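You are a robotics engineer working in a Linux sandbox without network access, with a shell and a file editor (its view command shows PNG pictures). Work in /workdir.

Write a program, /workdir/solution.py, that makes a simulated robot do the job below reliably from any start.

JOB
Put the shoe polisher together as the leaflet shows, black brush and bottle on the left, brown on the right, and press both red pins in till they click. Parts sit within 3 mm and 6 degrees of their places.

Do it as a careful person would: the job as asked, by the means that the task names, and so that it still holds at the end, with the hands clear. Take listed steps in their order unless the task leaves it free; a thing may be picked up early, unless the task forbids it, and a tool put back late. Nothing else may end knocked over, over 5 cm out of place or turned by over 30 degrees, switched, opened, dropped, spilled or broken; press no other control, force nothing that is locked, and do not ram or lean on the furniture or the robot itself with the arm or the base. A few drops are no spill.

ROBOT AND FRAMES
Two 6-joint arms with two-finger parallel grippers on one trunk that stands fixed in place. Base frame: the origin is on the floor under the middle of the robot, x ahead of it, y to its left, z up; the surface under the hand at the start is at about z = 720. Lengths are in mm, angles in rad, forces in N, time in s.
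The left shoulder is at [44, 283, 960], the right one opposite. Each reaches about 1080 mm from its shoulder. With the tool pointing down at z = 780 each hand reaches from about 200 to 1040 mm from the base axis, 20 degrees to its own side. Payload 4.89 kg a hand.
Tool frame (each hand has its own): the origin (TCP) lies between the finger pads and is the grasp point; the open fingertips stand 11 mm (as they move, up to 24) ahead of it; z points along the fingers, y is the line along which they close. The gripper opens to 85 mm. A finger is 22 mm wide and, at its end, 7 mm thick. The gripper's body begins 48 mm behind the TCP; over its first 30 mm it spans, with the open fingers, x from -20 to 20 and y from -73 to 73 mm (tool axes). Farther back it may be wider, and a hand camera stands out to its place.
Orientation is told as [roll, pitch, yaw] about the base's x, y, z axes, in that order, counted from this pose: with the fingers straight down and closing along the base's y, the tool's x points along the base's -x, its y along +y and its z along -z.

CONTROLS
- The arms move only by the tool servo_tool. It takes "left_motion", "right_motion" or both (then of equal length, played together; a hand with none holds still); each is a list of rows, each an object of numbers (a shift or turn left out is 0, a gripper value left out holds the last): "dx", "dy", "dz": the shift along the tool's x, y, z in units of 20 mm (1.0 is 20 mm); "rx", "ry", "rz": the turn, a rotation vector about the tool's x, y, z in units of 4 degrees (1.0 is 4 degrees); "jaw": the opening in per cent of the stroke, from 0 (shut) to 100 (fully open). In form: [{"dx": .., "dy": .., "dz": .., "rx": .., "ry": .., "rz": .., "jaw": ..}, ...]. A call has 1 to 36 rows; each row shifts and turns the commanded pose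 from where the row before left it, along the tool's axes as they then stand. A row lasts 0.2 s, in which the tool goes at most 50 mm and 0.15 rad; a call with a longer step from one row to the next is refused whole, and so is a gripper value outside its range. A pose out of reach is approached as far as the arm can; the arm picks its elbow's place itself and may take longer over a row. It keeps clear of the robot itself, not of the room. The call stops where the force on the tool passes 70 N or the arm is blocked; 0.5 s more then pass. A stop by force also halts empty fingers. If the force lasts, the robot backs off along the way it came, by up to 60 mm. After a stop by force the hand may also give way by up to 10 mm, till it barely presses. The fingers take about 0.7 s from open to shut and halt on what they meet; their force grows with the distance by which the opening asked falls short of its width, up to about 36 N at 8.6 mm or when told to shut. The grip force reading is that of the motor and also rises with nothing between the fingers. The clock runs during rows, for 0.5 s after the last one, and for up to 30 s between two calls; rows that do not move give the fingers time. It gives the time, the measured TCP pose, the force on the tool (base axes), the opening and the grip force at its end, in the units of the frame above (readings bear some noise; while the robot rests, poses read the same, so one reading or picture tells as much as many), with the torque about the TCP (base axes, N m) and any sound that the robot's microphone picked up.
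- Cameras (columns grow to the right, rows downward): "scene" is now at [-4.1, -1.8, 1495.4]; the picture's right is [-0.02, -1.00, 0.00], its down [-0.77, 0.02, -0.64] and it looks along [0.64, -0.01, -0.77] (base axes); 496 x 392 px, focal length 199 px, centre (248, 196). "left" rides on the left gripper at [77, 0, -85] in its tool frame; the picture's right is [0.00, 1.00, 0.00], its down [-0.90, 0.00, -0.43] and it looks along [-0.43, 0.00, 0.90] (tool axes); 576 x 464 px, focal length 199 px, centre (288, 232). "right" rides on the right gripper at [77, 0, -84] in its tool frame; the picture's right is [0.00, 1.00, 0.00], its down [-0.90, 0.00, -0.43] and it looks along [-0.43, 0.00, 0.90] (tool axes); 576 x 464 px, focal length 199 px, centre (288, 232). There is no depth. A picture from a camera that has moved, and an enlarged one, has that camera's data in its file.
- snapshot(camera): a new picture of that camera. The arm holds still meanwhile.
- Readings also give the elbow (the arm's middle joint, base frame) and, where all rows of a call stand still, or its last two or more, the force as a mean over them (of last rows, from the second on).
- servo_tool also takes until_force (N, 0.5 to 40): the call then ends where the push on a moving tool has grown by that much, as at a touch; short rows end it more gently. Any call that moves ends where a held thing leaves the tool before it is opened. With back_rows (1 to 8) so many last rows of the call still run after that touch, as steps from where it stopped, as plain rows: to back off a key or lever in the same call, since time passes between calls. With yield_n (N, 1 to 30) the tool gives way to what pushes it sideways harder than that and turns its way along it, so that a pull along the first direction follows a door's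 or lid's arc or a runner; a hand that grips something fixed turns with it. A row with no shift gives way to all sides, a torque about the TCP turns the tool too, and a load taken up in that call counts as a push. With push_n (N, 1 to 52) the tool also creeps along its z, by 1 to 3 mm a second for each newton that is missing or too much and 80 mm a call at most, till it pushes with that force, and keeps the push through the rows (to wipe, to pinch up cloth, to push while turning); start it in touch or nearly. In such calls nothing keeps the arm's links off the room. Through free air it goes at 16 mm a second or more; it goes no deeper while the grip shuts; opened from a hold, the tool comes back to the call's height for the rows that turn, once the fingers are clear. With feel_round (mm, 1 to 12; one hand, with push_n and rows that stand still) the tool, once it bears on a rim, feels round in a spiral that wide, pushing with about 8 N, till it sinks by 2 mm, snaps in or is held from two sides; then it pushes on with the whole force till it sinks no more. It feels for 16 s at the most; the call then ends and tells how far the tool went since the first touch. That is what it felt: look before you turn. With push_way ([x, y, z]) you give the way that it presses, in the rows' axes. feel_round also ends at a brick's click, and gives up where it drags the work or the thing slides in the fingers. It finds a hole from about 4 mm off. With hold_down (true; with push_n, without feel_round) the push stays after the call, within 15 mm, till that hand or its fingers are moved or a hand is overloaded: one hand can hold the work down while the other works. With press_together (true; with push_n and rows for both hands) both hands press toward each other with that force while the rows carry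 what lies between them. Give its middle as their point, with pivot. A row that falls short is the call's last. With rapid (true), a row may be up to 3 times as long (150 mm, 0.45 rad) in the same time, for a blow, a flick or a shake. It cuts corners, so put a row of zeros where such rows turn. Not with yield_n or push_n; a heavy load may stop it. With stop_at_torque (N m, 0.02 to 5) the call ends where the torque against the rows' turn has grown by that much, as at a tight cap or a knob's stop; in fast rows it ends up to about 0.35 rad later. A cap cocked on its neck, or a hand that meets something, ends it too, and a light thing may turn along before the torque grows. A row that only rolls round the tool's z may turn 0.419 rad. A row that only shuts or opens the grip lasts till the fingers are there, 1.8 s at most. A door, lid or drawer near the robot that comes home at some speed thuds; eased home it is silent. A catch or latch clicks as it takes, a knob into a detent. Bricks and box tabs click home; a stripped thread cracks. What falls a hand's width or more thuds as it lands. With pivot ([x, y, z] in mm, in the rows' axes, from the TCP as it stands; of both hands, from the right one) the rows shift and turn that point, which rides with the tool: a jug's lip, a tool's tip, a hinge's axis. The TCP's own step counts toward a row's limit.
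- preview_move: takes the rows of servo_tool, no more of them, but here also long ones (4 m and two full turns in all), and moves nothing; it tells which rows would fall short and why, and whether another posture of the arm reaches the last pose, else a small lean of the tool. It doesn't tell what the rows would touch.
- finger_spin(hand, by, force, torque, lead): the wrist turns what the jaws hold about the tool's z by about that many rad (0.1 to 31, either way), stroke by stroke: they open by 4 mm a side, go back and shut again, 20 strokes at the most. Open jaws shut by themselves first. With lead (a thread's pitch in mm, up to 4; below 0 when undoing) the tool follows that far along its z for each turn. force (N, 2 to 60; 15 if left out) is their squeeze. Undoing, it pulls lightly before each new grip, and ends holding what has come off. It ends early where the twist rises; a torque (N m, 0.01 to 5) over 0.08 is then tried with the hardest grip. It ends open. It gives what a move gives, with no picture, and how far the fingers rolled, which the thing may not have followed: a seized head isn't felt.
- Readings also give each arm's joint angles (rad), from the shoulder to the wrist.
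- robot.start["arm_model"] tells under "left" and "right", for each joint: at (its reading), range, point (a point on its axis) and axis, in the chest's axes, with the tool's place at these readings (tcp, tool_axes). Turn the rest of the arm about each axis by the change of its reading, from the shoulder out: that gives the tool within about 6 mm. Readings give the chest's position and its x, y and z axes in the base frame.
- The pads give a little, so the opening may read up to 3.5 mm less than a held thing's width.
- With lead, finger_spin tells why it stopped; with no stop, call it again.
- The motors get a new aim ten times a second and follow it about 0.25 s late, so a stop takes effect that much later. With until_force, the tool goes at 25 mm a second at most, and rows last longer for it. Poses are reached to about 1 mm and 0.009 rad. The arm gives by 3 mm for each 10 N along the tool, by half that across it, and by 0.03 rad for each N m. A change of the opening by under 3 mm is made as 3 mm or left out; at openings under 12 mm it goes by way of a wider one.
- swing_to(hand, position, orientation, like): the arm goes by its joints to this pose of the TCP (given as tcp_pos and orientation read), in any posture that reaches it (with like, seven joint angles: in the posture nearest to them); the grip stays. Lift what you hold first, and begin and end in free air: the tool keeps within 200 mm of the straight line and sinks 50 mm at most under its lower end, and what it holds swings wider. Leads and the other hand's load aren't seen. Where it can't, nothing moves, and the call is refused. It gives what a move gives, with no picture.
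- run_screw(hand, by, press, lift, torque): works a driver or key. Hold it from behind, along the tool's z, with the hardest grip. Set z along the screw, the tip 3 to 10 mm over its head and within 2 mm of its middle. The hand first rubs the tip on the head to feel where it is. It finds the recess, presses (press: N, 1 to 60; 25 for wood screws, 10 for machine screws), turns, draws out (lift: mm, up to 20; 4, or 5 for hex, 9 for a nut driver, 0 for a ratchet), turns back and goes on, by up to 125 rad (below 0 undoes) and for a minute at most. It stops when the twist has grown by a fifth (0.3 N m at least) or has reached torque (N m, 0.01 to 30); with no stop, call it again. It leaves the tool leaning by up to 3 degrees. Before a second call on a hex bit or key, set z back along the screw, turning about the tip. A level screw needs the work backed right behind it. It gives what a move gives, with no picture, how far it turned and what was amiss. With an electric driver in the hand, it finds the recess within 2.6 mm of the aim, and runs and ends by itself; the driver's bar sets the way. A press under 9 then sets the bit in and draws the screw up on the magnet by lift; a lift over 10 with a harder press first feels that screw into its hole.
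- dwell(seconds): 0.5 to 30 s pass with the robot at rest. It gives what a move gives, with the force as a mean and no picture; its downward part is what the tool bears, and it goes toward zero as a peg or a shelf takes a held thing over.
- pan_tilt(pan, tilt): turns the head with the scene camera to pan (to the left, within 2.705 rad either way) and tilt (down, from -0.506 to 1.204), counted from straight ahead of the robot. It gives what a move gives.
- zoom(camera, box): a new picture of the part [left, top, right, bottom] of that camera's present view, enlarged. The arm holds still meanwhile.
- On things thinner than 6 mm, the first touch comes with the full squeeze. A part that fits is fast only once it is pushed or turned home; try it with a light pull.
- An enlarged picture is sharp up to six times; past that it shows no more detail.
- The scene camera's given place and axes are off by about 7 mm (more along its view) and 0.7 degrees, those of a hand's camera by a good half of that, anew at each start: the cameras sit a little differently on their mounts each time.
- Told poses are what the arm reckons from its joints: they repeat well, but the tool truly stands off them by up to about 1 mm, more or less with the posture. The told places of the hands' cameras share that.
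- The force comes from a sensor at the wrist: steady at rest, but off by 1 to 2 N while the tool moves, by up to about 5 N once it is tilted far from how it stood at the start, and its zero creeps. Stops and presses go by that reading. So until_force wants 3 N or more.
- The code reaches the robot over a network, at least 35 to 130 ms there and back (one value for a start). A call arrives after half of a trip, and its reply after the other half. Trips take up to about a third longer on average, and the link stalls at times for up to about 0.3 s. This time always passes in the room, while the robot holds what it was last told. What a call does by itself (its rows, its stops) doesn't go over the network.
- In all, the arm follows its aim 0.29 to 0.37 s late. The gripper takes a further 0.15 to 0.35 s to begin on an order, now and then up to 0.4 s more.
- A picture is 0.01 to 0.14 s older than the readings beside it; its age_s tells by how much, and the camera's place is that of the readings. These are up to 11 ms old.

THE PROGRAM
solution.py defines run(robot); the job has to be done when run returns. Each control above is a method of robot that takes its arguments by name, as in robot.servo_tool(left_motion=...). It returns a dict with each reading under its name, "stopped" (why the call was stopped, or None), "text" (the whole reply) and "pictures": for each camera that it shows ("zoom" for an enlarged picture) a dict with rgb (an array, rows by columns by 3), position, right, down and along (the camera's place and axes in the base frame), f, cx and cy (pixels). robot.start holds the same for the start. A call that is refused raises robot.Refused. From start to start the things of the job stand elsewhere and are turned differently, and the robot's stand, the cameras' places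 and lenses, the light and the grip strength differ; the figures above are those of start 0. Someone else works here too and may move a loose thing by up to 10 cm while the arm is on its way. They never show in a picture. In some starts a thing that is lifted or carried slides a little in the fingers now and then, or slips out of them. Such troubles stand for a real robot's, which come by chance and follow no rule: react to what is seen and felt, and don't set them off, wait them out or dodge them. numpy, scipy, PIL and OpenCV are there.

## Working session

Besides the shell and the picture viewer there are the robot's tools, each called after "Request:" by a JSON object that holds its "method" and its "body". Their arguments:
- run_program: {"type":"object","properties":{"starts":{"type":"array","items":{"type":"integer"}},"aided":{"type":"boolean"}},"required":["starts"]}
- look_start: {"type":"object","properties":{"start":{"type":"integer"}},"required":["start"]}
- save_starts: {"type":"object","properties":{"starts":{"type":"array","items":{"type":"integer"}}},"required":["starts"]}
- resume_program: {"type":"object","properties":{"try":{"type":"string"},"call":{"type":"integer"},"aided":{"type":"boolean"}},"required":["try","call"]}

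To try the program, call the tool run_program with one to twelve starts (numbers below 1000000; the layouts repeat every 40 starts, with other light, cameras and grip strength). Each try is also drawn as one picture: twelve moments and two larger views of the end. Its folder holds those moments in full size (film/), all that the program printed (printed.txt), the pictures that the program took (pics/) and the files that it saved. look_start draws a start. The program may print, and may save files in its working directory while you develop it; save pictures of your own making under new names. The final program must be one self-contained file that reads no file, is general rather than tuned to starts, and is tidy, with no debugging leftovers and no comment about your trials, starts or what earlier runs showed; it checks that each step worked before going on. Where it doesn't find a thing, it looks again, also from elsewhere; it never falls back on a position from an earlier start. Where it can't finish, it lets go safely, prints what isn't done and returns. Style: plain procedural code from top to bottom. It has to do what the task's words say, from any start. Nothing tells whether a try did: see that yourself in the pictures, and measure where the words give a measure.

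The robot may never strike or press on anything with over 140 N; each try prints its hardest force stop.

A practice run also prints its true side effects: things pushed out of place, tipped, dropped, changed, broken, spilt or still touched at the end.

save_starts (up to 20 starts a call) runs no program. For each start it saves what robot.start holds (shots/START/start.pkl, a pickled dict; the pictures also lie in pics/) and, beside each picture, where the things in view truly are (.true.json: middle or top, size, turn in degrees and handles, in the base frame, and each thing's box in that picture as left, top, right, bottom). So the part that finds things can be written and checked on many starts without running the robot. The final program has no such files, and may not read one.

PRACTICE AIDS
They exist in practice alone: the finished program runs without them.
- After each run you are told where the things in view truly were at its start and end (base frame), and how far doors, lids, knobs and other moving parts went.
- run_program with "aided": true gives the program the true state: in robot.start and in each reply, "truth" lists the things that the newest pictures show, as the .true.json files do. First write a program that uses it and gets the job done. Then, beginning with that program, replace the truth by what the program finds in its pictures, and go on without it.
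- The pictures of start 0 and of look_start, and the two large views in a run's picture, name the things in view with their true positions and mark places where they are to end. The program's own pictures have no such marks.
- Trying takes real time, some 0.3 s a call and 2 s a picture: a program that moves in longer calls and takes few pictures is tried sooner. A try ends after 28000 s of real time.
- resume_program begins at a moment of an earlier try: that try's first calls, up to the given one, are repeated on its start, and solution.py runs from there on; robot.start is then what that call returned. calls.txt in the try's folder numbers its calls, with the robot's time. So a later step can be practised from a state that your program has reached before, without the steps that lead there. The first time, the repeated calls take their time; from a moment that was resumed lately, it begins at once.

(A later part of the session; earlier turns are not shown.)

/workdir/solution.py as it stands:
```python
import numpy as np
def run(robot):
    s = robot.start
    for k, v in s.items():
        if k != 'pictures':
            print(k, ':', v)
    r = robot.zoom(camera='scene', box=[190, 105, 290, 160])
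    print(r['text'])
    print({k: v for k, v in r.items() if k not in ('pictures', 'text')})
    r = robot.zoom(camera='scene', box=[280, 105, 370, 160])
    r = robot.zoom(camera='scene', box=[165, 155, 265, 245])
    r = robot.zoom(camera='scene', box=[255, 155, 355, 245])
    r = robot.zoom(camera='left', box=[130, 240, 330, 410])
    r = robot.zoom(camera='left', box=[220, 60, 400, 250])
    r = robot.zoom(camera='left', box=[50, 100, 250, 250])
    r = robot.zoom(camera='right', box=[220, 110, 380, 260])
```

View /workdir/v/a.png

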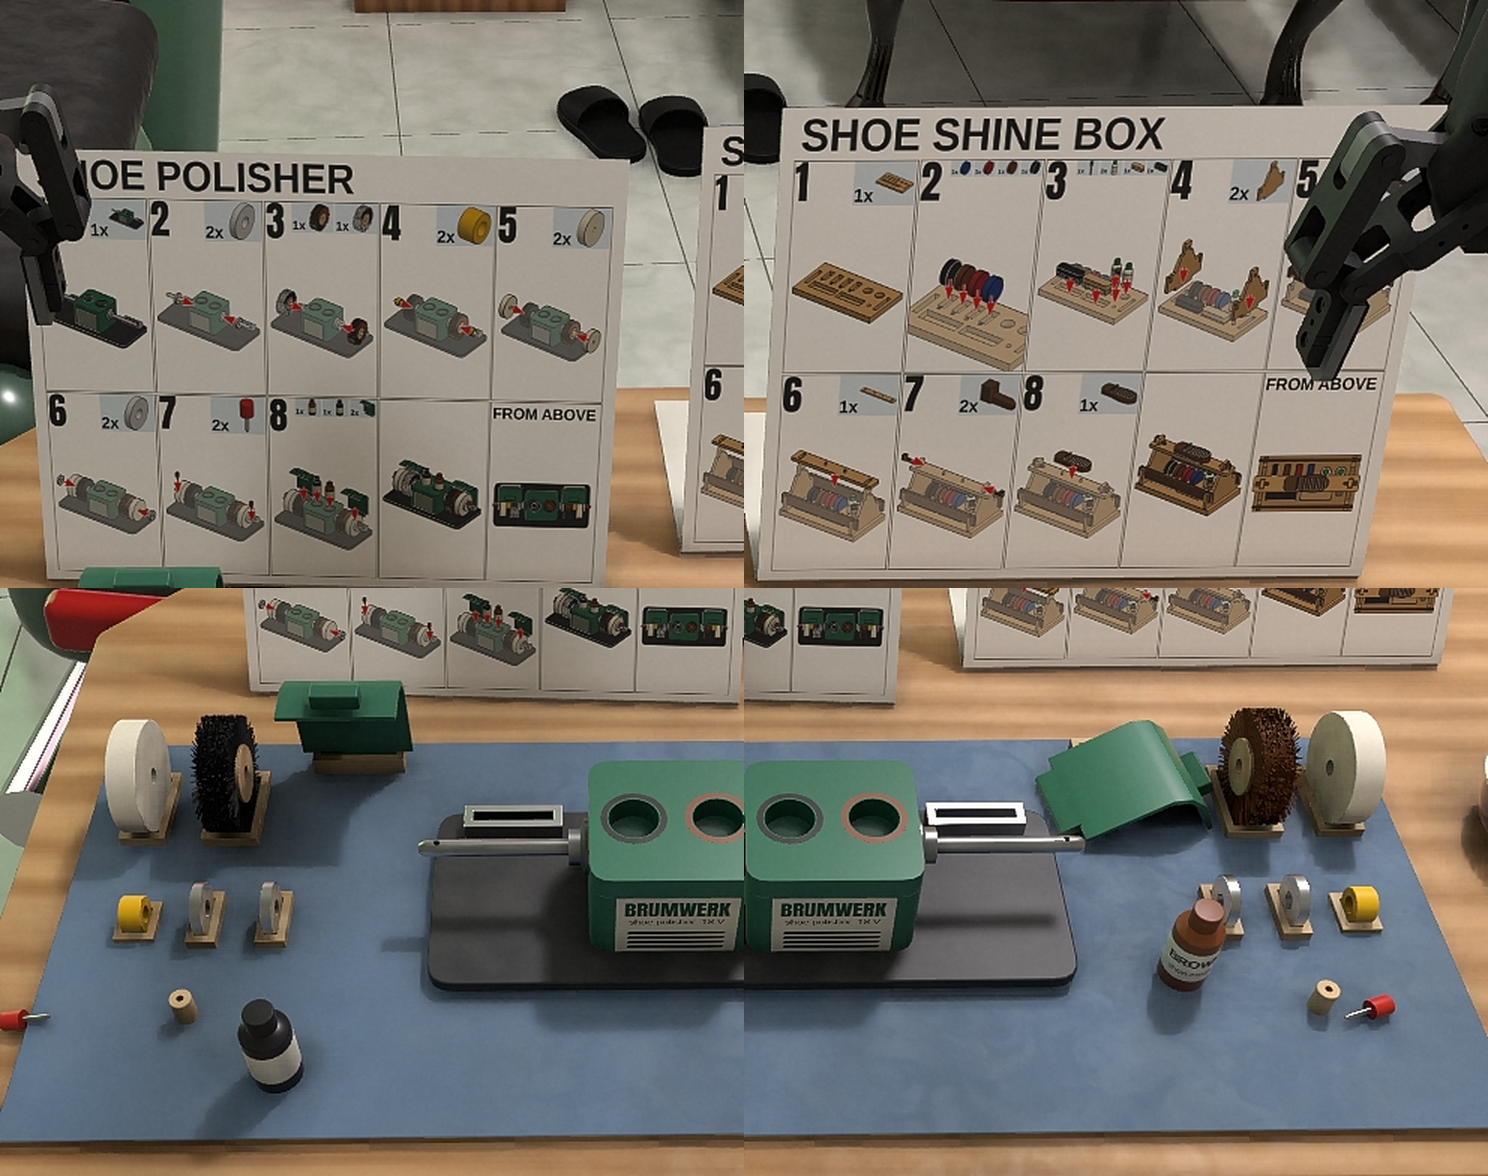

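View /workdir/v/b.png

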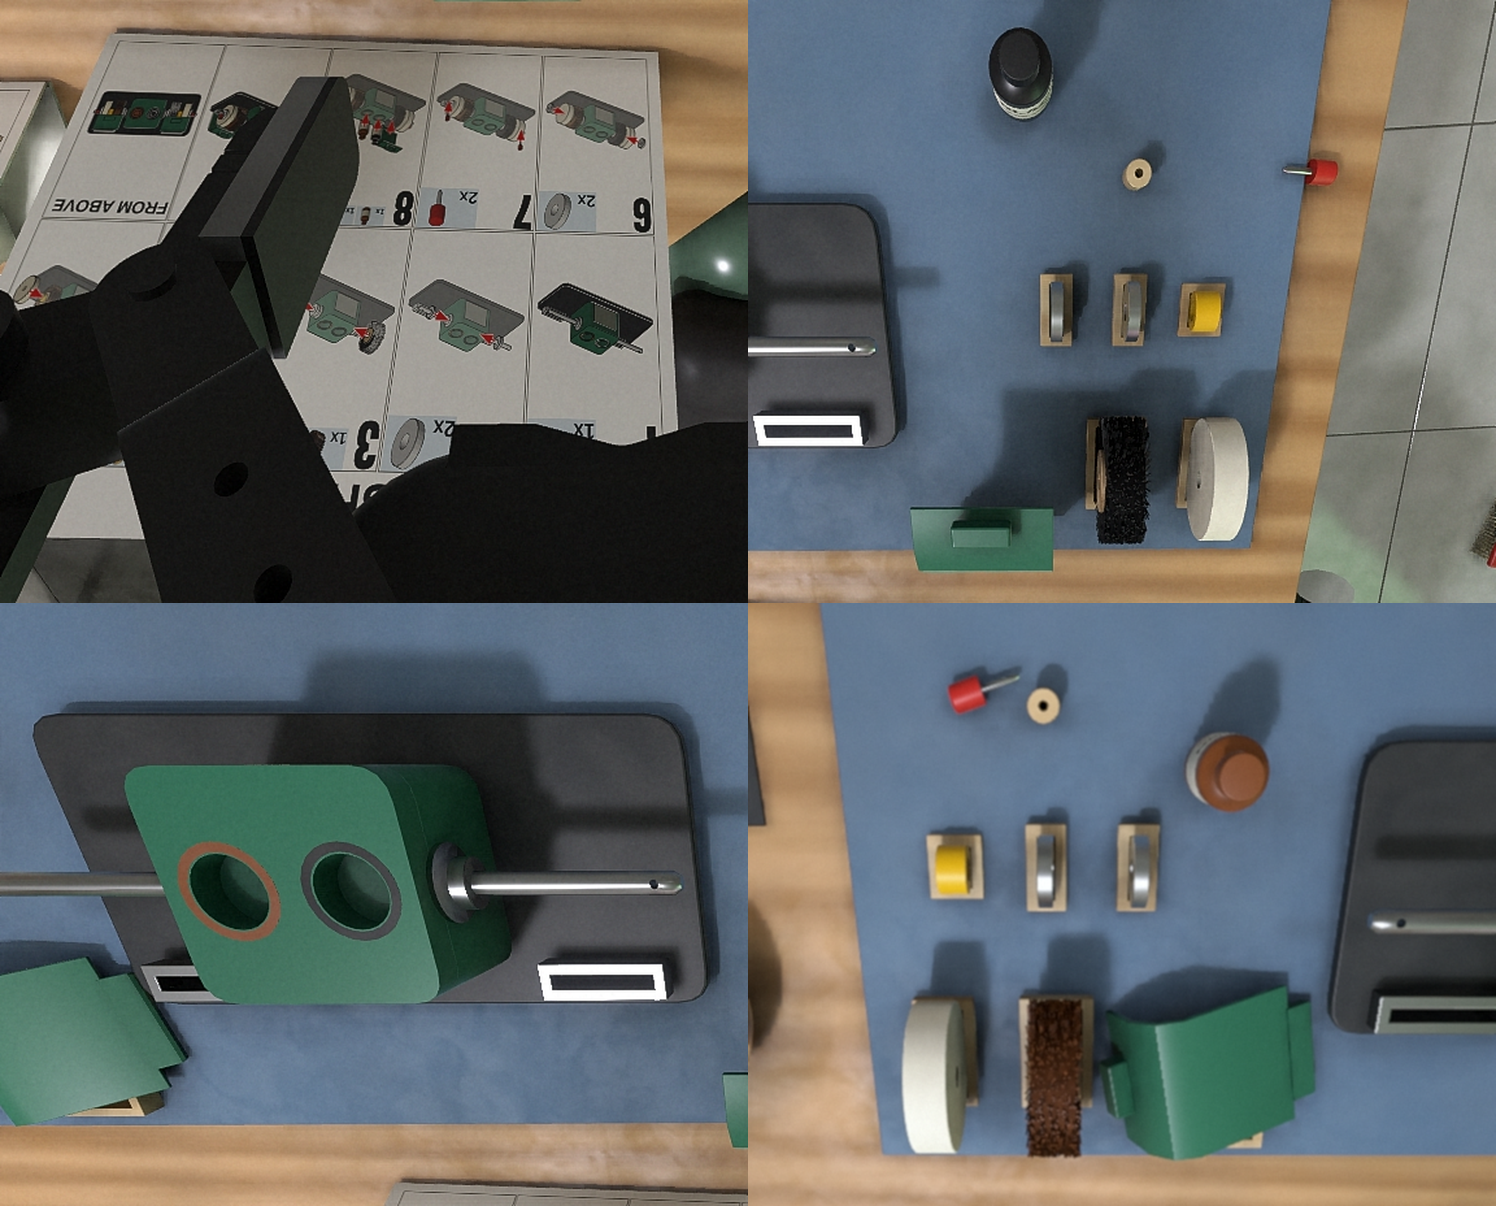

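```bash
cd /workdir; cat shots/1/pics/000_scene.true.json | head -c 1500; echo; python3 - <<'EOF'
import json,glob
for s in range(20):
    seen={}
    for c in ('scene','left','right'):
        d=json.load(open(f'shots/{s}/pics/000_{c}.true.json'))
        d=d if isinstance(d,list) else d.get('things',d)
        for t in d:
            seen[(t['name'],tuple(t['centre']))]=t
    print('---',s,len(seen))
    print('; '.join(f"{k[0].split()[0][:3]}{k[0].split()[-1][:4]} {[int(v) for v in k[1]]} y{int(t['yaw'])} t{t['tilt']}" for k,t in sorted(seen.items(),key=lambda kv:(kv[0][0].split()[-1],-kv[0][1][1]))))
EOF
```

```text
{"time_s": 0.0, "things": [{"name": "metal flange", "centre": [685.0, 320.0, 747.0], "size": [37.0, 37.0, 8.0], "yaw": 0.0, "tilt": 90, "foot_top_z": [729.0, 766.0], "box": [181, 187, 186, 196]}, {"name": "black brush wheel", "centre": [795.0, 365.0, 772.0], "size": [87.0, 87.0, 30.0], "yaw": 0.0, "tilt": 90, "foot_top_z": [729.0, 816.0], "box": [172, 160, 184, 180]}, {"name": "yellow spacer", "centre": [685.0, 420.0, 742.0], "size": [25.0, 25.0, 16.0], "yaw": 180.0, "tilt": 90, "foot_top_z": [729.0, 754.0], "box": [158, 188, 164, 194]}, {"name": "felt buff", "centre": [795.0, 432.0, 771.0], "size": [83.0, 83.0, 22.0], "yaw": 1.0, "tilt": 90, "foot_top_z": [729.0, 812.0], "box": [158, 160, 170, 179]}, {"name": "metal flange", "centre": [685.0, 370.0, 747.0], "size": [37.0, 37.0, 8.0], "yaw": 0.0, "tilt": 90, "foot_top_z": [729.0, 766.0], "box": [170, 186, 174, 195]}, {"name": "green splash guard", "centre": [541.0, 320.0, 731.0], "size": [88.0, 56.0, 122.0], "yaw": -72.0, "tilt": 69, "foot_top_z": [683.0, 779.0], "box": [162, 206, 189, 235]}, {"name": "black cream bottle", "centre": [560.0, 209.0, 766.0], "size": [34.0, 34.0, 75.0], "yaw": -65.0, "tilt":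 0, "foot_top_z": [729.0, 804.0], "box": [198, 204, 208, 221]}, {"name": "metal flange", "centre": [685.0, -260.0, 747.0], "size": [37.0, 37.0, 8.0], "yaw": 0.0, "tilt": 90, "foot_top_z": [729.0, 766.0], "box": [315, 192, 319, 201]}, {"name": "brown brush wheel", "centre": [795.0, -305.0, 772.0], "size": [87.0, 87.0, 30.0], "y
--- 0 16
blabott [459, 200, 766] y112 t0; brobott [534, -320, 766] y-96 t0; felbuff [695, 332, 771] y0 t90; felbuff [695, -472, 771] y0 t90; metflan [585, 270, 747] y0 t90; metflan [585, 220, 747] y0 t90; metflan [585, -360, 747] y0 t90; metflan [585, -410, 747] y0 t90; greguar [719, 173, 789] y-90 t2; greguar [703, -315, 736] y10 t65; redpin [502, 380, 731] y-177 t104; redpin [497, -440, 736] y18 t90; yelspac [585, 320, 742] y180 t90; yelspac [585, -460, 742] y180 t90; blawhee [695, 265, 772] y0 t90; browhee [695, -406, 772] y0 t90
--- 1 16
blabott [560, 209, 766] y-65 t0; brobott [573, -291, 766] y-145 t0; felbuff [795, 432, 771] y1 t90; felbuff [795, -372, 771] y1 t90; metflan [685, 370, 747] y0 t90; metflan [685, 320, 747] y0 t90; metflan [685, -260, 747] y0 t90; metflan [685, -310, 747] y0 t90; greguar [541, 320, 731] y-72 t69; greguar [858, -109, 736] y12 t65; redpin [598, 258, 736] y119 t90; redpin [586, -357, 736] y47 t90; yelspac [685, 420, 742] y180 t90; yelspac [685, -360, 742] y180 t90; blawhee [795, 365, 772] y0 t90; browhee [795, -305, 772] y0 t90
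--- 2 16
blabott [529, 171, 766] y147 t0; brobott [645, -299, 766] y-48 t0; felbuff [795, 332, 771] y0 t90; felbuff [795, -472, 771] y0 t90; metflan [685, 270, 747] y0 t90; metflan [685, 220, 747] y0 t90; metflan [685, -360, 747] y0 t90; metflan [685, -410, 747] y0 t90; greguar [819, 173, 789] y-90 t2; greguar [819, -313, 789] y-90 t2; redpin [597, 330, 736] y-81 t90; redpin [604, -384, 736] y151 t90; yelspac [685, 320, 742] y180 t90; yelspac [685, -460, 742] y180 t90; blawhee [795, 265, 772] y0 t90; browhee [795, -405, 772] y0 t90
--- 3 16
blabott [506, 216, 766] y44 t0; brobott [558, -266, 766] y-129 t0; felbuff [745, 432, 771] y3 t90; felbuff [745, -372, 771] y3 t90; metflan [635, 370, 747] y0 t90; metflan [635, 320, 747] y0 t90; metflan [635, -260, 747] y0 t90; metflan [635, -310, 747] y0 t90; greguar [831, 45, 734] y-5 t64; greguar [689, -205, 736] y-105 t65; redpin [445, 304, 738] y-162 t180; redpin [573, -393, 736] y158 t90; yelspac [635, 420, 742] y180 t90; yelspac [635, -360, 742] y180 t90; blawhee [745, 365, 772] y0 t90; browhee [745, -305, 772] y0 t90
--- 4 16
blabott [448, 237, 766] y75 t0; brobott [526, -246, 766] y-4 t0; felbuff [695, 432, 771] y0 t90; felbuff [695, -372, 771] y0 t90; metflan [585, 370, 747] y0 t90; metflan [585, 320, 747] y0 t90; metflan [585, -262, 748] y90 t95; metflan [585, -310, 747] y0 t90; greguar [624, 272, 736] y-75 t65; greguar [639, -211, 750] y-76 t64; redpin [411, 348, 736] y-81 t90; redpin [537, -354, 736] y40 t90; yelspac [585, 420, 742] y180 t90; yelspac [585, -360, 742] y180 t90; blawhee [695, 365, 772] y0 t90; browhee [695, -305, 772] y0 t90
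--- 5 16
blabott [630, 287, 766] y13 t0; brobott [725, -171, 766] y101 t0; felbuff [845, 482, 771] y1 t90; felbuff [845, -322, 771] y1 t90; metflan [735, 420, 747] y0 t90; metflan [735, 370, 747] y0 t90; metflan [735, -210, 747] y0 t90; metflan [735, -260, 747] y0 t90; greguar [860, 210, 752] y-117 t50; greguar [869, -163, 789] y-90 t2; redpin [588, 425, 736] y34 t90; redpin [616, -225, 736] y13 t90; yelspac [735, 470, 742] y180 t90; yelspac [735, -310, 742] y180 t90; blawhee [845, 415, 772] y0 t90; browhee [845, -255, 772] y0 t90
--- 6 16
blabott [537, 201, 766] y-115 t0; brobott [545, -353, 766] y-64 t0; felbuff [745, 332, 771] y-1 t90; felbuff [745, -472, 771] y-1 t90; metflan [635, 270, 747] y0 t90; metflan [635, 220, 747] y0 t90; metflan [635, -360, 747] y0 t90; metflan [635, -410, 747] y0 t90; greguar [844, 156, 733] y173 t66; greguar [815, -151, 737] y24 t69; redpin [478, 232, 736] y-53 t90; redpin [514, -544, 727] y-66 t90; yelspac [635, 320, 742] y180 t90; yelspac [635, -460, 742] y180 t90; blawhee [745, 265, 772] y0 t90; browhee [745, -405, 772] y0 t90
--- 7 16
blabott [566, 149, 766] y123 t0; brobott [628, -332, 766] y34 t0; felbuff [845, 282, 771] y1 t90; felbuff [845, -522, 771] y1 t90; metflan [735, 220, 747] y0 t90; metflan [735, 170, 747] y0 t90; metflan [735, -410, 747] y0 t90; metflan [735, -460, 747] y0 t90; greguar [904, -41, 732] y-130 t60; greguar [847, -370, 744] y29 t60; redpin [601, 270, 736] y40 t90; redpin [619, -506, 736] y54 t90; yelspac [735, 270, 742] y180 t90; yelspac [735, -510, 742] y180 t90; blawhee [845, 215, 772] y0 t90; browhee [845, -455, 772] y-5 t90
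--- 8 16
blabott [520, 13, 766] y133 t0; brobott [559, -410, 766] y84 t0; felbuff [795, 282, 771] y-1 t90; felbuff [795, -522, 771] y-1 t90; metflan [685, 220, 747] y0 t90; metflan [685, 170, 747] y0 t90; metflan [685, -410, 747] y0 t90; metflan [685, -460, 747] y0 t90; greguar [599, 257, 736] y117 t65; greguar [827, -371, 731] y85 t69; redpin [550, 172, 736] y-135 t90; redpin [599, -556, 736] y98 t90; yelspac [686, 271, 742] y180 t90; yelspac [685, -510, 742] y180 t90; blawhee [795, 215, 772] y0 t90; browhee [795, -455, 772] y0 t90
--- 9 16
blabott [636, 245, 766] y-173 t0; brobott [654, -190, 766] y-175 t0; felbuff [845, 432, 771] y1 t90; felbuff [845, -372, 771] y1 t90; metflan [735, 370, 747] y0 t90; metflan [735, 320, 747] y0 t90; metflan [735, -260, 747] y0 t90; metflan [735, -310, 747] y0 t90; greguar [905, 238, 731] y87 t69; greguar [869, -213, 789] y-90 t2; redpin [640, 328, 736] y93 t90; redpin [649, -352, 736] y-8 t90; yelspac [735, 420, 742] y180 t90; yelspac [735, -360, 742] y180 t90; blawhee [845, 365, 772] y0 t90; browhee [845, -305, 772] y0 t90
--- 10 16
blabott [649, 328, 766] y168 t0; brobott [663, -163, 766] y-8 t0; felbuff [795, 482, 771] y1 t90; felbuff [795, -322, 771] y1 t90; metflan [685, 420, 747] y0 t90; metflan [685, 370, 747] y0 t90; metflan [685, -210, 747] y0 t90; metflan [685, -260, 747] y0 t90; greguar [841, 351, 731] y110 t69; greguar [762, -174, 736] y0 t65; redpin [550, 447, 736] y-10 t90; redpin [574, -289, 736] y-1 t90; yelspac [685, 470, 742] y180 t90; yelspac [685, -310, 742] y180 t90; blawhee [795, 415, 772] y1 t90; browhee [795, -255, 772] y-6 t90
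--- 11 16
blabott [591, 313, 766] y-58 t0; brobott [619, -234, 766] y-175 t0; felbuff [845, 482, 771] y2 t90; felbuff [845, -322, 771] y2 t90; metflan [735, 420, 747] y0 t90; metflan [735, 370, 747] y0 t90; metflan [735, -210, 747] y0 t90; metflan [735, -261, 747] y-1 t90; greguar [913, 276, 731] y107 t69; greguar [770, -193, 741] y14 t60; redpin [677, 350, 736] y16 t90; redpin [635, -357, 736] y-86 t90; yelspac [735, 470, 742] y180 t90; yelspac [735, -310, 742] y180 t90; blawhee [845, 415, 772] y0 t90; browhee [845, -255, 772] y0 t90
--- 12 16
blabott [536, 175, 766] y27 t0; brobott [473, -313, 766] y-34 t0; felbuff [695, 332, 771] y1 t90; felbuff [695, -472, 771] y1 t90; metflan [585, 270, 747] y0 t90; metflan [585, 220, 747] y0 t90; metflan [585, -360, 747] y0 t90; metflan [585, -410, 747] y0 t90; greguar [831, 9, 752] y90 t48; greguar [783, -283, 734] y29 t68; redpin [554, 354, 736] y-6 t90; redpin [547, -342, 736] y29 t90; yelspac [585, 320, 742] y180 t90; yelspac [585, -460, 742] y180 t90; blawhee [695, 265, 772] y0 t90; browhee [695, -405, 772] y0 t90
--- 13 16
blabott [431, 115, 766] y-147 t0; brobott [459, -274, 766] y4 t0; felbuff [695, 282, 771] y1 t90; felbuff [695, -522, 771] y1 t90; metflan [585, 220, 747] y0 t90; metflan [585, 170, 747] y0 t90; metflan [585, -410, 747] y0 t90; metflan [585, -460, 747] y0 t90; greguar [741, 73, 732] y-83 t60; greguar [719, -363, 789] y-90 t2; redpin [469, 203, 736] y56 t90; redpin [462, -466, 736] y38 t90; yelspac [585, 270, 742] y180 t90; yelspac [585, -510, 742] y180 t90; blawhee [695, 215, 772] y0 t90; browhee [695, -455, 772] y0 t90
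--- 14 16
blabott [755, 303, 766] y85 t0; brobott [740, -174, 766] y-93 t0; felbuff [895, 482, 771] y2 t90; felbuff [895, -322, 771] y2 t90; metflan [785, 420, 747] y0 t90; metflan [785, 370, 747] y0 t90; metflan [785, -210, 747] y0 t90; metflan [785, -260, 747] y0 t90; greguar [651, 100, 736] y27 t65; greguar [953, -127, 745] y9 t57; redpin [729, 378, 736] y-136 t90; redpin [683, -251, 736] y149 t90; yelspac [785, 470, 742] y180 t90; yelspac [785, -310, 742] y180 t90; blawhee [895, 415, 772] y0 t90; browhee [895, -255, 772] y0 t90
--- 15 16
blabott [535, 261, 766] y87 t0; brobott [557, -222, 766] y-131 t0; felbuff [795, 432, 771] y1 t90; felbuff [795, -372, 771] y1 t90; metflan [685, 370, 747] y0 t90; metflan [685, 320, 747] y0 t90; metflan [685, -260, 747] y0 t90; metflan [685, -310, 747] y0 t90; greguar [886, 94, 731] y151 t69; greguar [684, -161, 774] y-178 t26; redpin [544, 304, 736] y-65 t90; redpin [649, -345, 736] y-48 t90; yelspac [685, 420, 742] y180 t90; yelspac [685, -360, 742] y180 t90; blawhee [795, 365, 772] y0 t90; browhee [795, -305, 772] y0 t90
--- 16 16
blabott [599, 350, 766] y-2 t0; brobott [635, -237, 766] y178 t0; felbuff [845, 432, 771] y-1 t90; felbuff [845, -372, 771] y-1 t90; metflan [735, 372, 748] y-90 t79; metflan [735, 317, 748] y90 t101; metflan [735, -260, 747] y0 t90; metflan [735, -310, 747] y0 t90; greguar [776, 308, 741] y-148 t61; greguar [869, -213, 789] y-90 t2; redpin [693, 368, 736] y-62 t90; redpin [688, -324, 736] y45 t90; yelspac [735, 420, 742] y180 t90; yelspac [735, -360, 742] y180 t90; blawhee [845, 365, 772] y-1 t90; browhee [845, -305, 772] y0 t90
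--- 17 16
blabott [470, 321, 766] y-86 t0; brobott [528, -167, 766] y97 t0; felbuff [745, 382, 771] y0 t90; felbuff [745, -422, 771] y0 t90; metflan [635, 320, 747] y0 t90; metflan [635, 270, 747] y0 t90; metflan [635, -310, 747] y0 t90; metflan [635, -360, 747] y0 t90; greguar [779, 164, 738] y-114 t59; greguar [769, -263, 789] y-90 t2; redpin [585, 393, 736] y-61 t90; redpin [511, -332, 736] y-24 t90; yelspac [635, 370, 742] y180 t90; yelspac [635, -410, 742] y180 t90; blawhee [745, 315, 772] y0 t90; browhee [745, -355, 772] y0 t90
--- 18 16
blabott [480, 63, 766] y156 t0; brobott [527, -413, 766] y1 t0; felbuff [745, 282, 771] y2 t90; felbuff [745, -522, 771] y2 t90; metflan [635, 220, 747] y0 t90; metflan [635, 170, 747] y0 t90; metflan [635, -410, 747] y0 t90; metflan [635, -460, 747] y0 t90; greguar [789, -88, 739] y-127 t59; greguar [763, -359, 739] y-175 t68; redpin [547, 252, 736] y98 t90; redpin [587, -471, 736] y83 t90; yelspac [635, 270, 742] y180 t90; yelspac [635, -510, 742] y180 t90; blawhee [745, 215, 772] y0 t90; browhee [745, -455, 772] y0 t90
--- 19 16
blabott [671, 186, 766] y-163 t0; brobott [663, -288, 766] y-97 t0; felbuff [895, 382, 771] y2 t90; felbuff [895, -422, 771] y2 t90; metflan [785, 320, 747] y0 t90; metflan [785, 270, 747] y0 t90; metflan [785, -310, 747] y0 t90; metflan [785, -360, 747] y0 t90; greguar [987, 66, 731] y107 t69; greguar [919, -263, 789] y-90 t2; redpin [643, 250, 736] y90 t90; redpin [669, -427, 736] y-33 t90; yelspac [785, 370, 742] y180 t90; yelspac [785, -410, 742] y180 t90; blawhee [895, 315, 772] y0 t90; browhee [895, -355, 772] y0 t90
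```

```bash
cd /workdir; python3 - <<'EOF'
from PIL import Image, ImageDraw
for g in range(2):
    M=Image.new('RGB',(2*750,5*290))
    for k in range(10):
        s=g*10+k
        im=Image.open(f'shots/{s}/pics/000_scene.png').convert('RGB').crop((125,135,385,250)).resize((750,331),Image.BICUBIC).crop((0,20,750,310))
        ImageDraw.Draw(im).text((5,5),str(s),fill=(255,255,0))
        M.paste(im,((k%2)*750,(k//2)*290))
    M.save(f'v/s{g}.png')
EOF
```

```text
(no output)
```

View /workdir/v/s0.png

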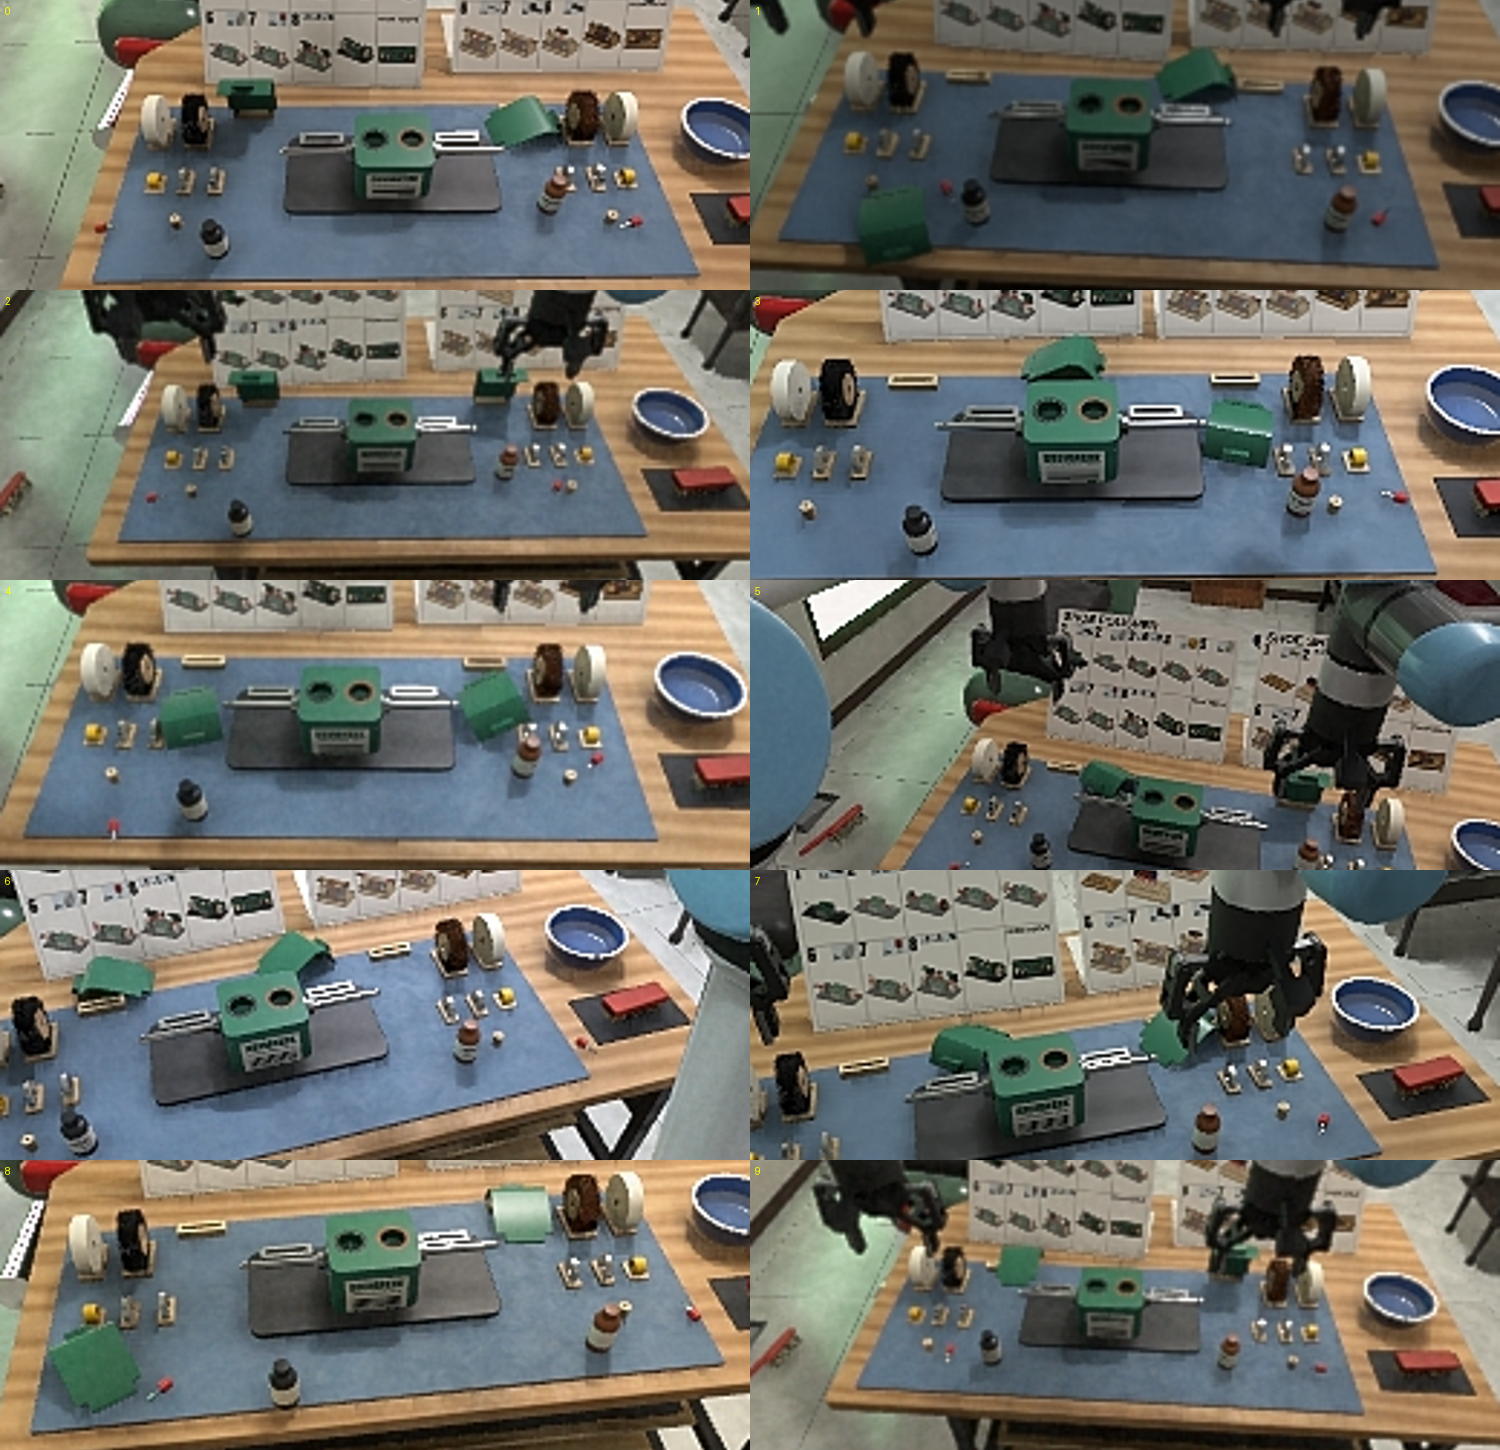

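View /workdir/v/s1.png

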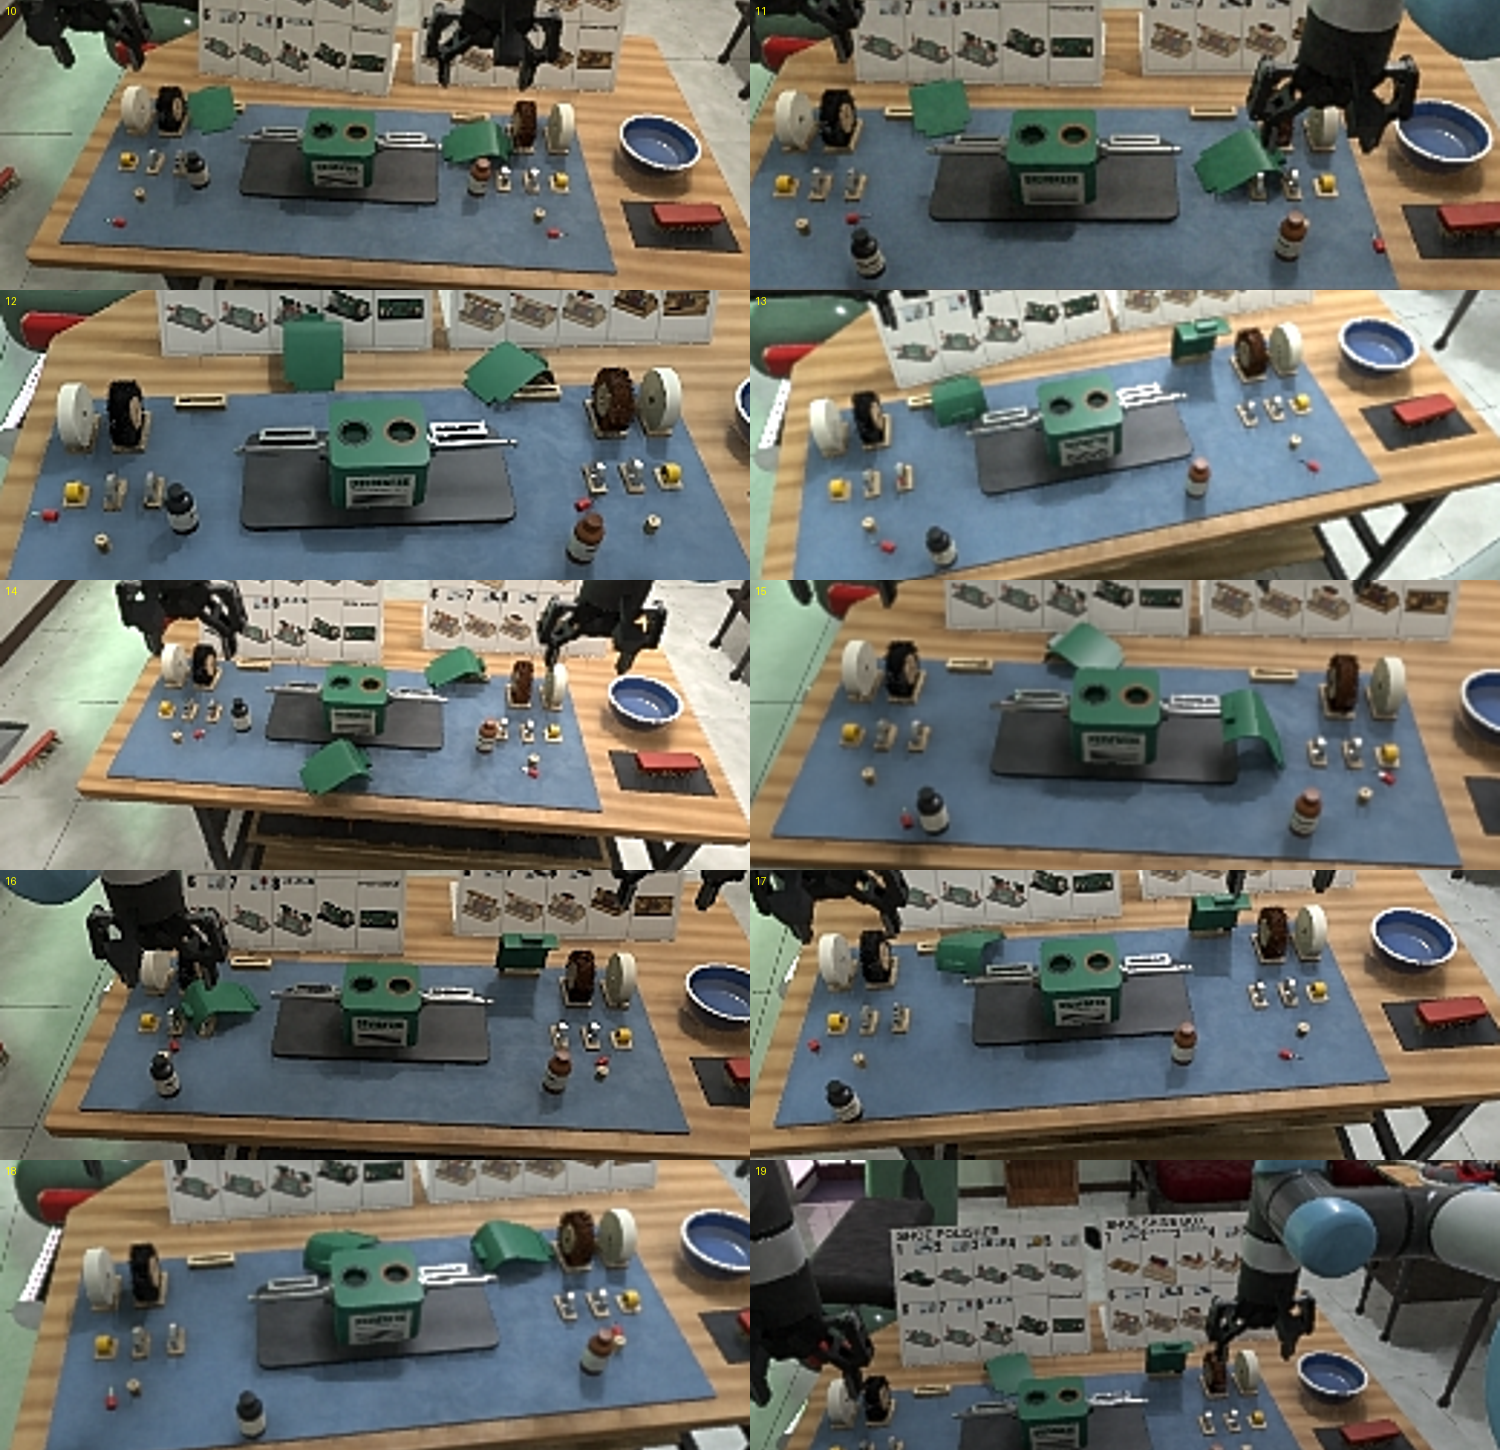

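```bash
cd /workdir; python3 - <<'EOF'
import pickle, numpy as np
for s in range(0,20):
    d=pickle.load(open(f'shots/{s}/start.pkl','rb'))
    if s==0: print(d['arm_model']['right']); print(d.keys()); print(d['pictures']['left'].keys())
    from scipy.spatial.transform import Rotation as Ro
    out=[]
    for h in ('left','right'):
        R=Ro.from_euler('xyz',d[h+'_orientation']).as_matrix()@np.diag([-1,1,-1.])
        p=d['pictures'][h]
        out.append(f"{np.round(d[h+'_tcp_pos'])} {np.round(R.T@(np.array(p['position'])-d[h+'_tcp_pos']),1)} {np.round(R.T@p['along'],3)} f{p['f']}")
    print(s,*out,d['pictures']['scene']['f'],d['head pan, tilt'],d['chest position'])
EOF
mkdir -p dev; cat > dev/mini.py <<'EOF'
import numpy as np, pickle
from scipy.spatial.transform import Rotation as Ro
R0 = np.diag([-1.0, 1.0, -1.0])
def rot(v): return Ro.from_rotvec(v).as_matrix()
def rvec(R): return Ro.from_matrix(R).as_rotvec()
def rpy(r, p, y): return Ro.from_euler('xyz', np.radians([r, p, y])).as_matrix() @ R0
S = {}
def pose(h):
    r = S['r']
    return np.array(r[h + '_tcp_pos']), Ro.from_euler('xyz', r[h + '_orientation']).as_matrix() @ R0
def rows_to(p0, R0_, p1, R1, step=40., turn=0.13, jaw=None):
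    w = rvec(R0_.T @ R1)
    n = int(max(1, np.ceil(np.linalg.norm(p1 - p0) / step), np.ceil(np.linalg.norm(w) / turn)))
    rows = []
    R = R0_
    for i in range(n):
        d = R.T @ (p1 - p0) / n / 20
        t = np.degrees(w / n) / 4
        row = dict(dx=float(d[0]), dy=float(d[1]), dz=float(d[2]), rx=float(t[0]), ry=float(t[1]), rz=float(t[2]))
        if jaw is not None: row['jaw'] = float(jaw / 85 * 100)
        rows.append(row)
        R = R @ rot(w / n)
    return rows
def go(h, p, R=None, step=40., jaw=None, tail=0, **kw):
    p0, R0_ = pose(h)
    if R is None: R = R0_
    rows = rows_to(p0, R0_, np.array(p, float), R, step, jaw=jaw) + [{'dx': 0}] * tail
    r = S['robot'].servo_tool(**{h + '_motion': rows}, **kw)
    S['r'] = r
    q, Q = pose(h)
    print(h, 't', r['time_s'], 'err', np.round(q - p, 1), np.round(np.degrees(rvec(Q @ R.T)), 2), 'F', r[h + '_contact_force'], 'T', r[h + '_torque'], 'gap', r[h + '_finger_gap'], r[h + '_gripper_force'], r['stopped'], list(r.get('pictures', {})), r.get('sound'))
    return r
def proj(pic, P):
    d = np.array(P, float) - pic['position']
    z = d @ pic['along']
    return np.stack([pic['cx'] + pic['f'] * (d @ pic['right']) / z, pic['cy'] + pic['f'] * (d @ pic['down']) / z], -1)
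LOG = []
def shot(h, box=None, tag=''):
    r = S['robot'].zoom(camera=h, box=[float(v) for v in box]) if box is not None else S['robot'].snapshot(camera=h)
    pic = dict(list(r['pictures'].values())[0])
    pic['tag'] = tag; pic['hand'] = h
    if h != 'scene': pic['tcp'], pic['R'] = pose(h)
    pic['truth'] = r.get('truth')
    LOG.append(pic)
    return pic
def save(): pickle.dump(LOG, open('log.pkl', 'wb'))
EOF
cp dev/mini.py solution.py; cat >> solution.py <<'EOF'
def run(robot):
    S['robot'] = robot; S['r'] = robot.start
    r = go('left', [600, 60, 950], rpy(0, 0, 0))
    print(r['text'])
    shot('left')
    go('left', [600, 60, 950], rpy(0, 0, 0))
    go('left', [600, 60, 880], rpy(0, 0, 0), tail=3)
    shot('left')
    shot('scene', [180, 120, 280, 220])
    go('left', [600, 60, 900], rpy(0, 0, 90), tail=3)
    shot('left')
    shot('scene', [180, 120, 280, 220])
    go('left', [600, 100, 900], rpy(-45, 0, 0), tail=3)
    shot('left')
    go('left', [600, 100, 900], rpy(0, -45, 0), tail=3, jaw=0)
    shot('left')
    shot('scene', [180, 120, 280, 220])
    save()
EOF
```

```text
{'at': [-0.22061, 0.03526, 0.0, 1.63852, 1.67464, 1.57219, -0.22061], 'range': [[-2.96706, 2.96706], [-1.65806, 1.95477], [0.0, 0.0], [0.03491, 2.86234], [-1.15192, 4.76475], [-2.96706, 2.96706], [-3.05433, 3.05433]], 'point': [[60.0, -420.0, 0.0], [90.2, -285.3, 0.0], [90.2, -285.3, 0.0], [76.1, -416.4, 424.7], [456.6, -501.8, 384.5], [484.4, -377.9, 384.5], [582.0, -399.9, 284.5]], 'axis': [[0.0, 0.0, 1.0], [0.2189, 0.9758, 0.0], [0.0, 0.0, 0.0], [0.2189, 0.9758, 0.0], [-0.2189, -0.9758, 0.0], [-0.9758, 0.2189, -0.0008], [0.0005, -0.0015, -1.0]], 'slides': [False, False, False, False, False, False, False], 'tcp': [582.1, -400.1, 142.5], 'tool_axes': [[-1.0, 0.0001, -0.0005], [0.0001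, 1.0, -0.0015], [0.0005, -0.0015, -1.0]]}
dict_keys(['stopped', 'text', 'time_s', 'left_tcp_pos', 'left_orientation', 'left_contact_force', 'left_torque', 'left_finger_gap', 'left_gripper_force', 'left_joint angles', 'left_elbow', 'right_tcp_pos', 'right_orientation', 'right_contact_force', 'right_torque', 'right_finger_gap', 'right_gripper_force', 'right_joint angles', 'right_elbow', 'chest position', 'chest axes', 'head pan, tilt', 'pictures', 'arm_model'])
dict_keys(['position', 'right', 'down', 'along', 'f', 'cx', 'cy', 'age_s', 'rgb'])
0 [ 621.  217. 1106.] [ 76.8   0.2 -85.4] [-0.43  -0.     0.902] f199.4 [ 582. -400. 1103.] [ 75.9   0.  -84.6] [-0.431  0.     0.903] f199.4 199.1 [-0.023, 0.878] [-0.1, -0.1, 960.1]
1 [ 564.  330. 1058.] [ 76.8   0.3 -85.8] [-0.43   0.001  0.903] f199.4 [ 607. -202. 1043.] [ 75.7   0.6 -84.8] [-0.431  0.     0.902] f199.4 236.8 [0.065, 0.841] [-0.1, 0.1, 960.1]
2 [ 523.  202. 1110.] [ 77.4  -0.1 -85.4] [-0.43   0.     0.903] f199.4 [ 609. -287. 1007.] [ 77.    0.9 -84.9] [-0.429  0.     0.903] f199.4 189.1 [-0.026, 0.826] [-0.0, -0.1, 960.0]
3 [ 599.  310. 1106.] [ 76.7  -0.1 -85.7] [-0.431 -0.001  0.902] f199.4 [ 658. -317. 1021.] [ 77.7  -1.2 -84.7] [-0.431 -0.001  0.902] f199.4 250.5 [-0.017, 0.862] [0.2, -0.1, 959.9]
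4 [ 650.  242. 1044.] [ 77.   -0.3 -85.5] [-0.43   0.001  0.903] f199.4 [ 523. -200. 1059.] [ 77.9   0.5 -84.8] [-0.431  0.001  0.903] f199.4 213.1 [0.003, 0.911] [0.1, 0.0, 960.1]
5 [ 650.  293. 1087.] [ 77.    0.4 -85. ] [-0.431 -0.001  0.903] f199.4 [ 548. -116. 1056.] [ 75.9   0.2 -85. ] [-0.43  -0.002  0.903] f199.4 192.4 [0.229, 0.634] [-0.1, -0.1, 960.0]
6 [ 667.  263. 1039.] [ 77.    0.1 -85.3] [-0.43   0.001  0.903] f199.4 [ 642. -330. 1039.] [ 77.6   0.5 -84.7] [-0.429  0.002  0.903] f199.4 223.1 [-0.276, 0.85] [-0.0, -0.0, 960.1]
7 [ 533.  175. 1113.] [ 76.6   0.1 -84.5] [-0.429 -0.001  0.903] f199.4 [ 487. -278. 1067.] [ 77.8   0.3 -84.9] [-0.429  0.001  0.904] f199.4 253.6 [-0.26, 0.696] [0.1, -0.1, 960.0]
8 [ 610.  159. 1083.] [ 76.8   0.4 -85.3] [-0.43  -0.     0.903] f199.4 [ 603. -474. 1029.] [ 76.   -0.4 -85.1] [-0.428  0.     0.904] f199.4 253.3 [-0.131, 0.852] [-0.0, -0.1, 960.0]
9 [ 528.  296. 1082.] [ 76.6  -0.2 -85.5] [-0.43   0.001  0.903] f199.4 [ 535. -165. 1067.] [ 75.8  -0.7 -84.8] [-0.429  0.001  0.903] f199.4 186.4 [0.058, 0.801] [0.1, -0.1, 960.0]
10 [ 581.  377. 1051.] [ 77.1   0.2 -85.4] [-0.431 -0.     0.902] f199.4 [ 549. -112. 1072.] [ 77.1   1.4 -84.9] [-0.431  0.     0.903] f199.4 197.8 [0.068, 0.813] [0.1, 0.0, 960.0]
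11 [ 615.  319. 1067.] [ 76.5   0.  -85.1] [-0.431  0.001  0.902] f199.4 [ 524. -199. 1026.] [ 77.4  -1.1 -84.3] [-0.43   0.     0.903] f199.4 254.6 [-0.007, 0.77] [0.2, -0.1, 959.9]
12 [ 592.  186. 1069.] [ 77.   -0.4 -85.3] [-0.43  -0.002  0.903] f199.4 [ 622. -397. 1037.] [ 78.   -0.2 -84.8] [-0.43  -0.001  0.903] f199.4 255.2 [-0.038, 0.848] [-0.1, 0.1, 959.9]
13 [ 559.   49. 1063.] [ 77.2  -0.  -85.9] [-0.429  0.     0.903] f199.4 [ 526. -358. 1068.] [ 77.9   0.6 -84.9] [-0.43   0.001  0.903] f199.4 198.0 [-0.223, 0.892] [-0.1, 0.1, 959.9]
14 [ 538.  260. 1089.] [ 77.   -0.  -85.3] [-0.431 -0.001  0.902] f199.4 [ 610. -250. 1045.] [ 77.4   0.4 -85. ] [-0.428 -0.002  0.904] f199.4 189.4 [0.105, 0.791] [0.2, -0.1, 959.9]
15 [ 619.  321. 1042.] [ 76.5   0.2 -85.6] [-0.43  -0.002  0.903] f199.4 [ 600. -170. 1089.] [ 76.6  -0.9 -84.8] [-0.432 -0.001  0.902] f199.4 245.0 [0.063, 0.824] [0.0, 0.1, 959.9]
16 [ 544.  271. 1012.] [ 76.7   0.5 -85.6] [-0.431 -0.002  0.902] f199.4 [ 678. -315. 1042.] [ 76.1   0.4 -84.6] [-0.431 -0.001  0.902] f199.4 223.7 [0.059, 0.794] [-0.2, -0.1, 959.9]
17 [ 511.  230. 1040.] [ 76.9   0.3 -85.6] [-0.43  -0.     0.903] f199.4 [ 509. -234. 1070.] [ 75.4  -0.1 -84.9] [-0.429 -0.001  0.903] f199.4 208.2 [-0.082, 0.899] [-0.1, -0.2, 960.0]
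18 [ 661.  159. 1024.] [ 77.2  -0.3 -85.7] [-0.432  0.001  0.902] f199.4 [ 648. -457. 1038.] [ 77.7   0.8 -85.2] [-0.431  0.     0.902] f199.4 232.8 [-0.136, 0.857] [0.0, -0.1, 960.0]
19 [ 507.  238. 1114.] [ 76.9   0.  -85.5] [-0.431 -0.     0.903] f199.4 [ 627. -306. 1025.] [ 77.4   1.  -84.9] [-0.43  -0.001  0.903] f199.4 200.1 [-0.115, 0.579] [-0.1, -0.1, 959.9]
```

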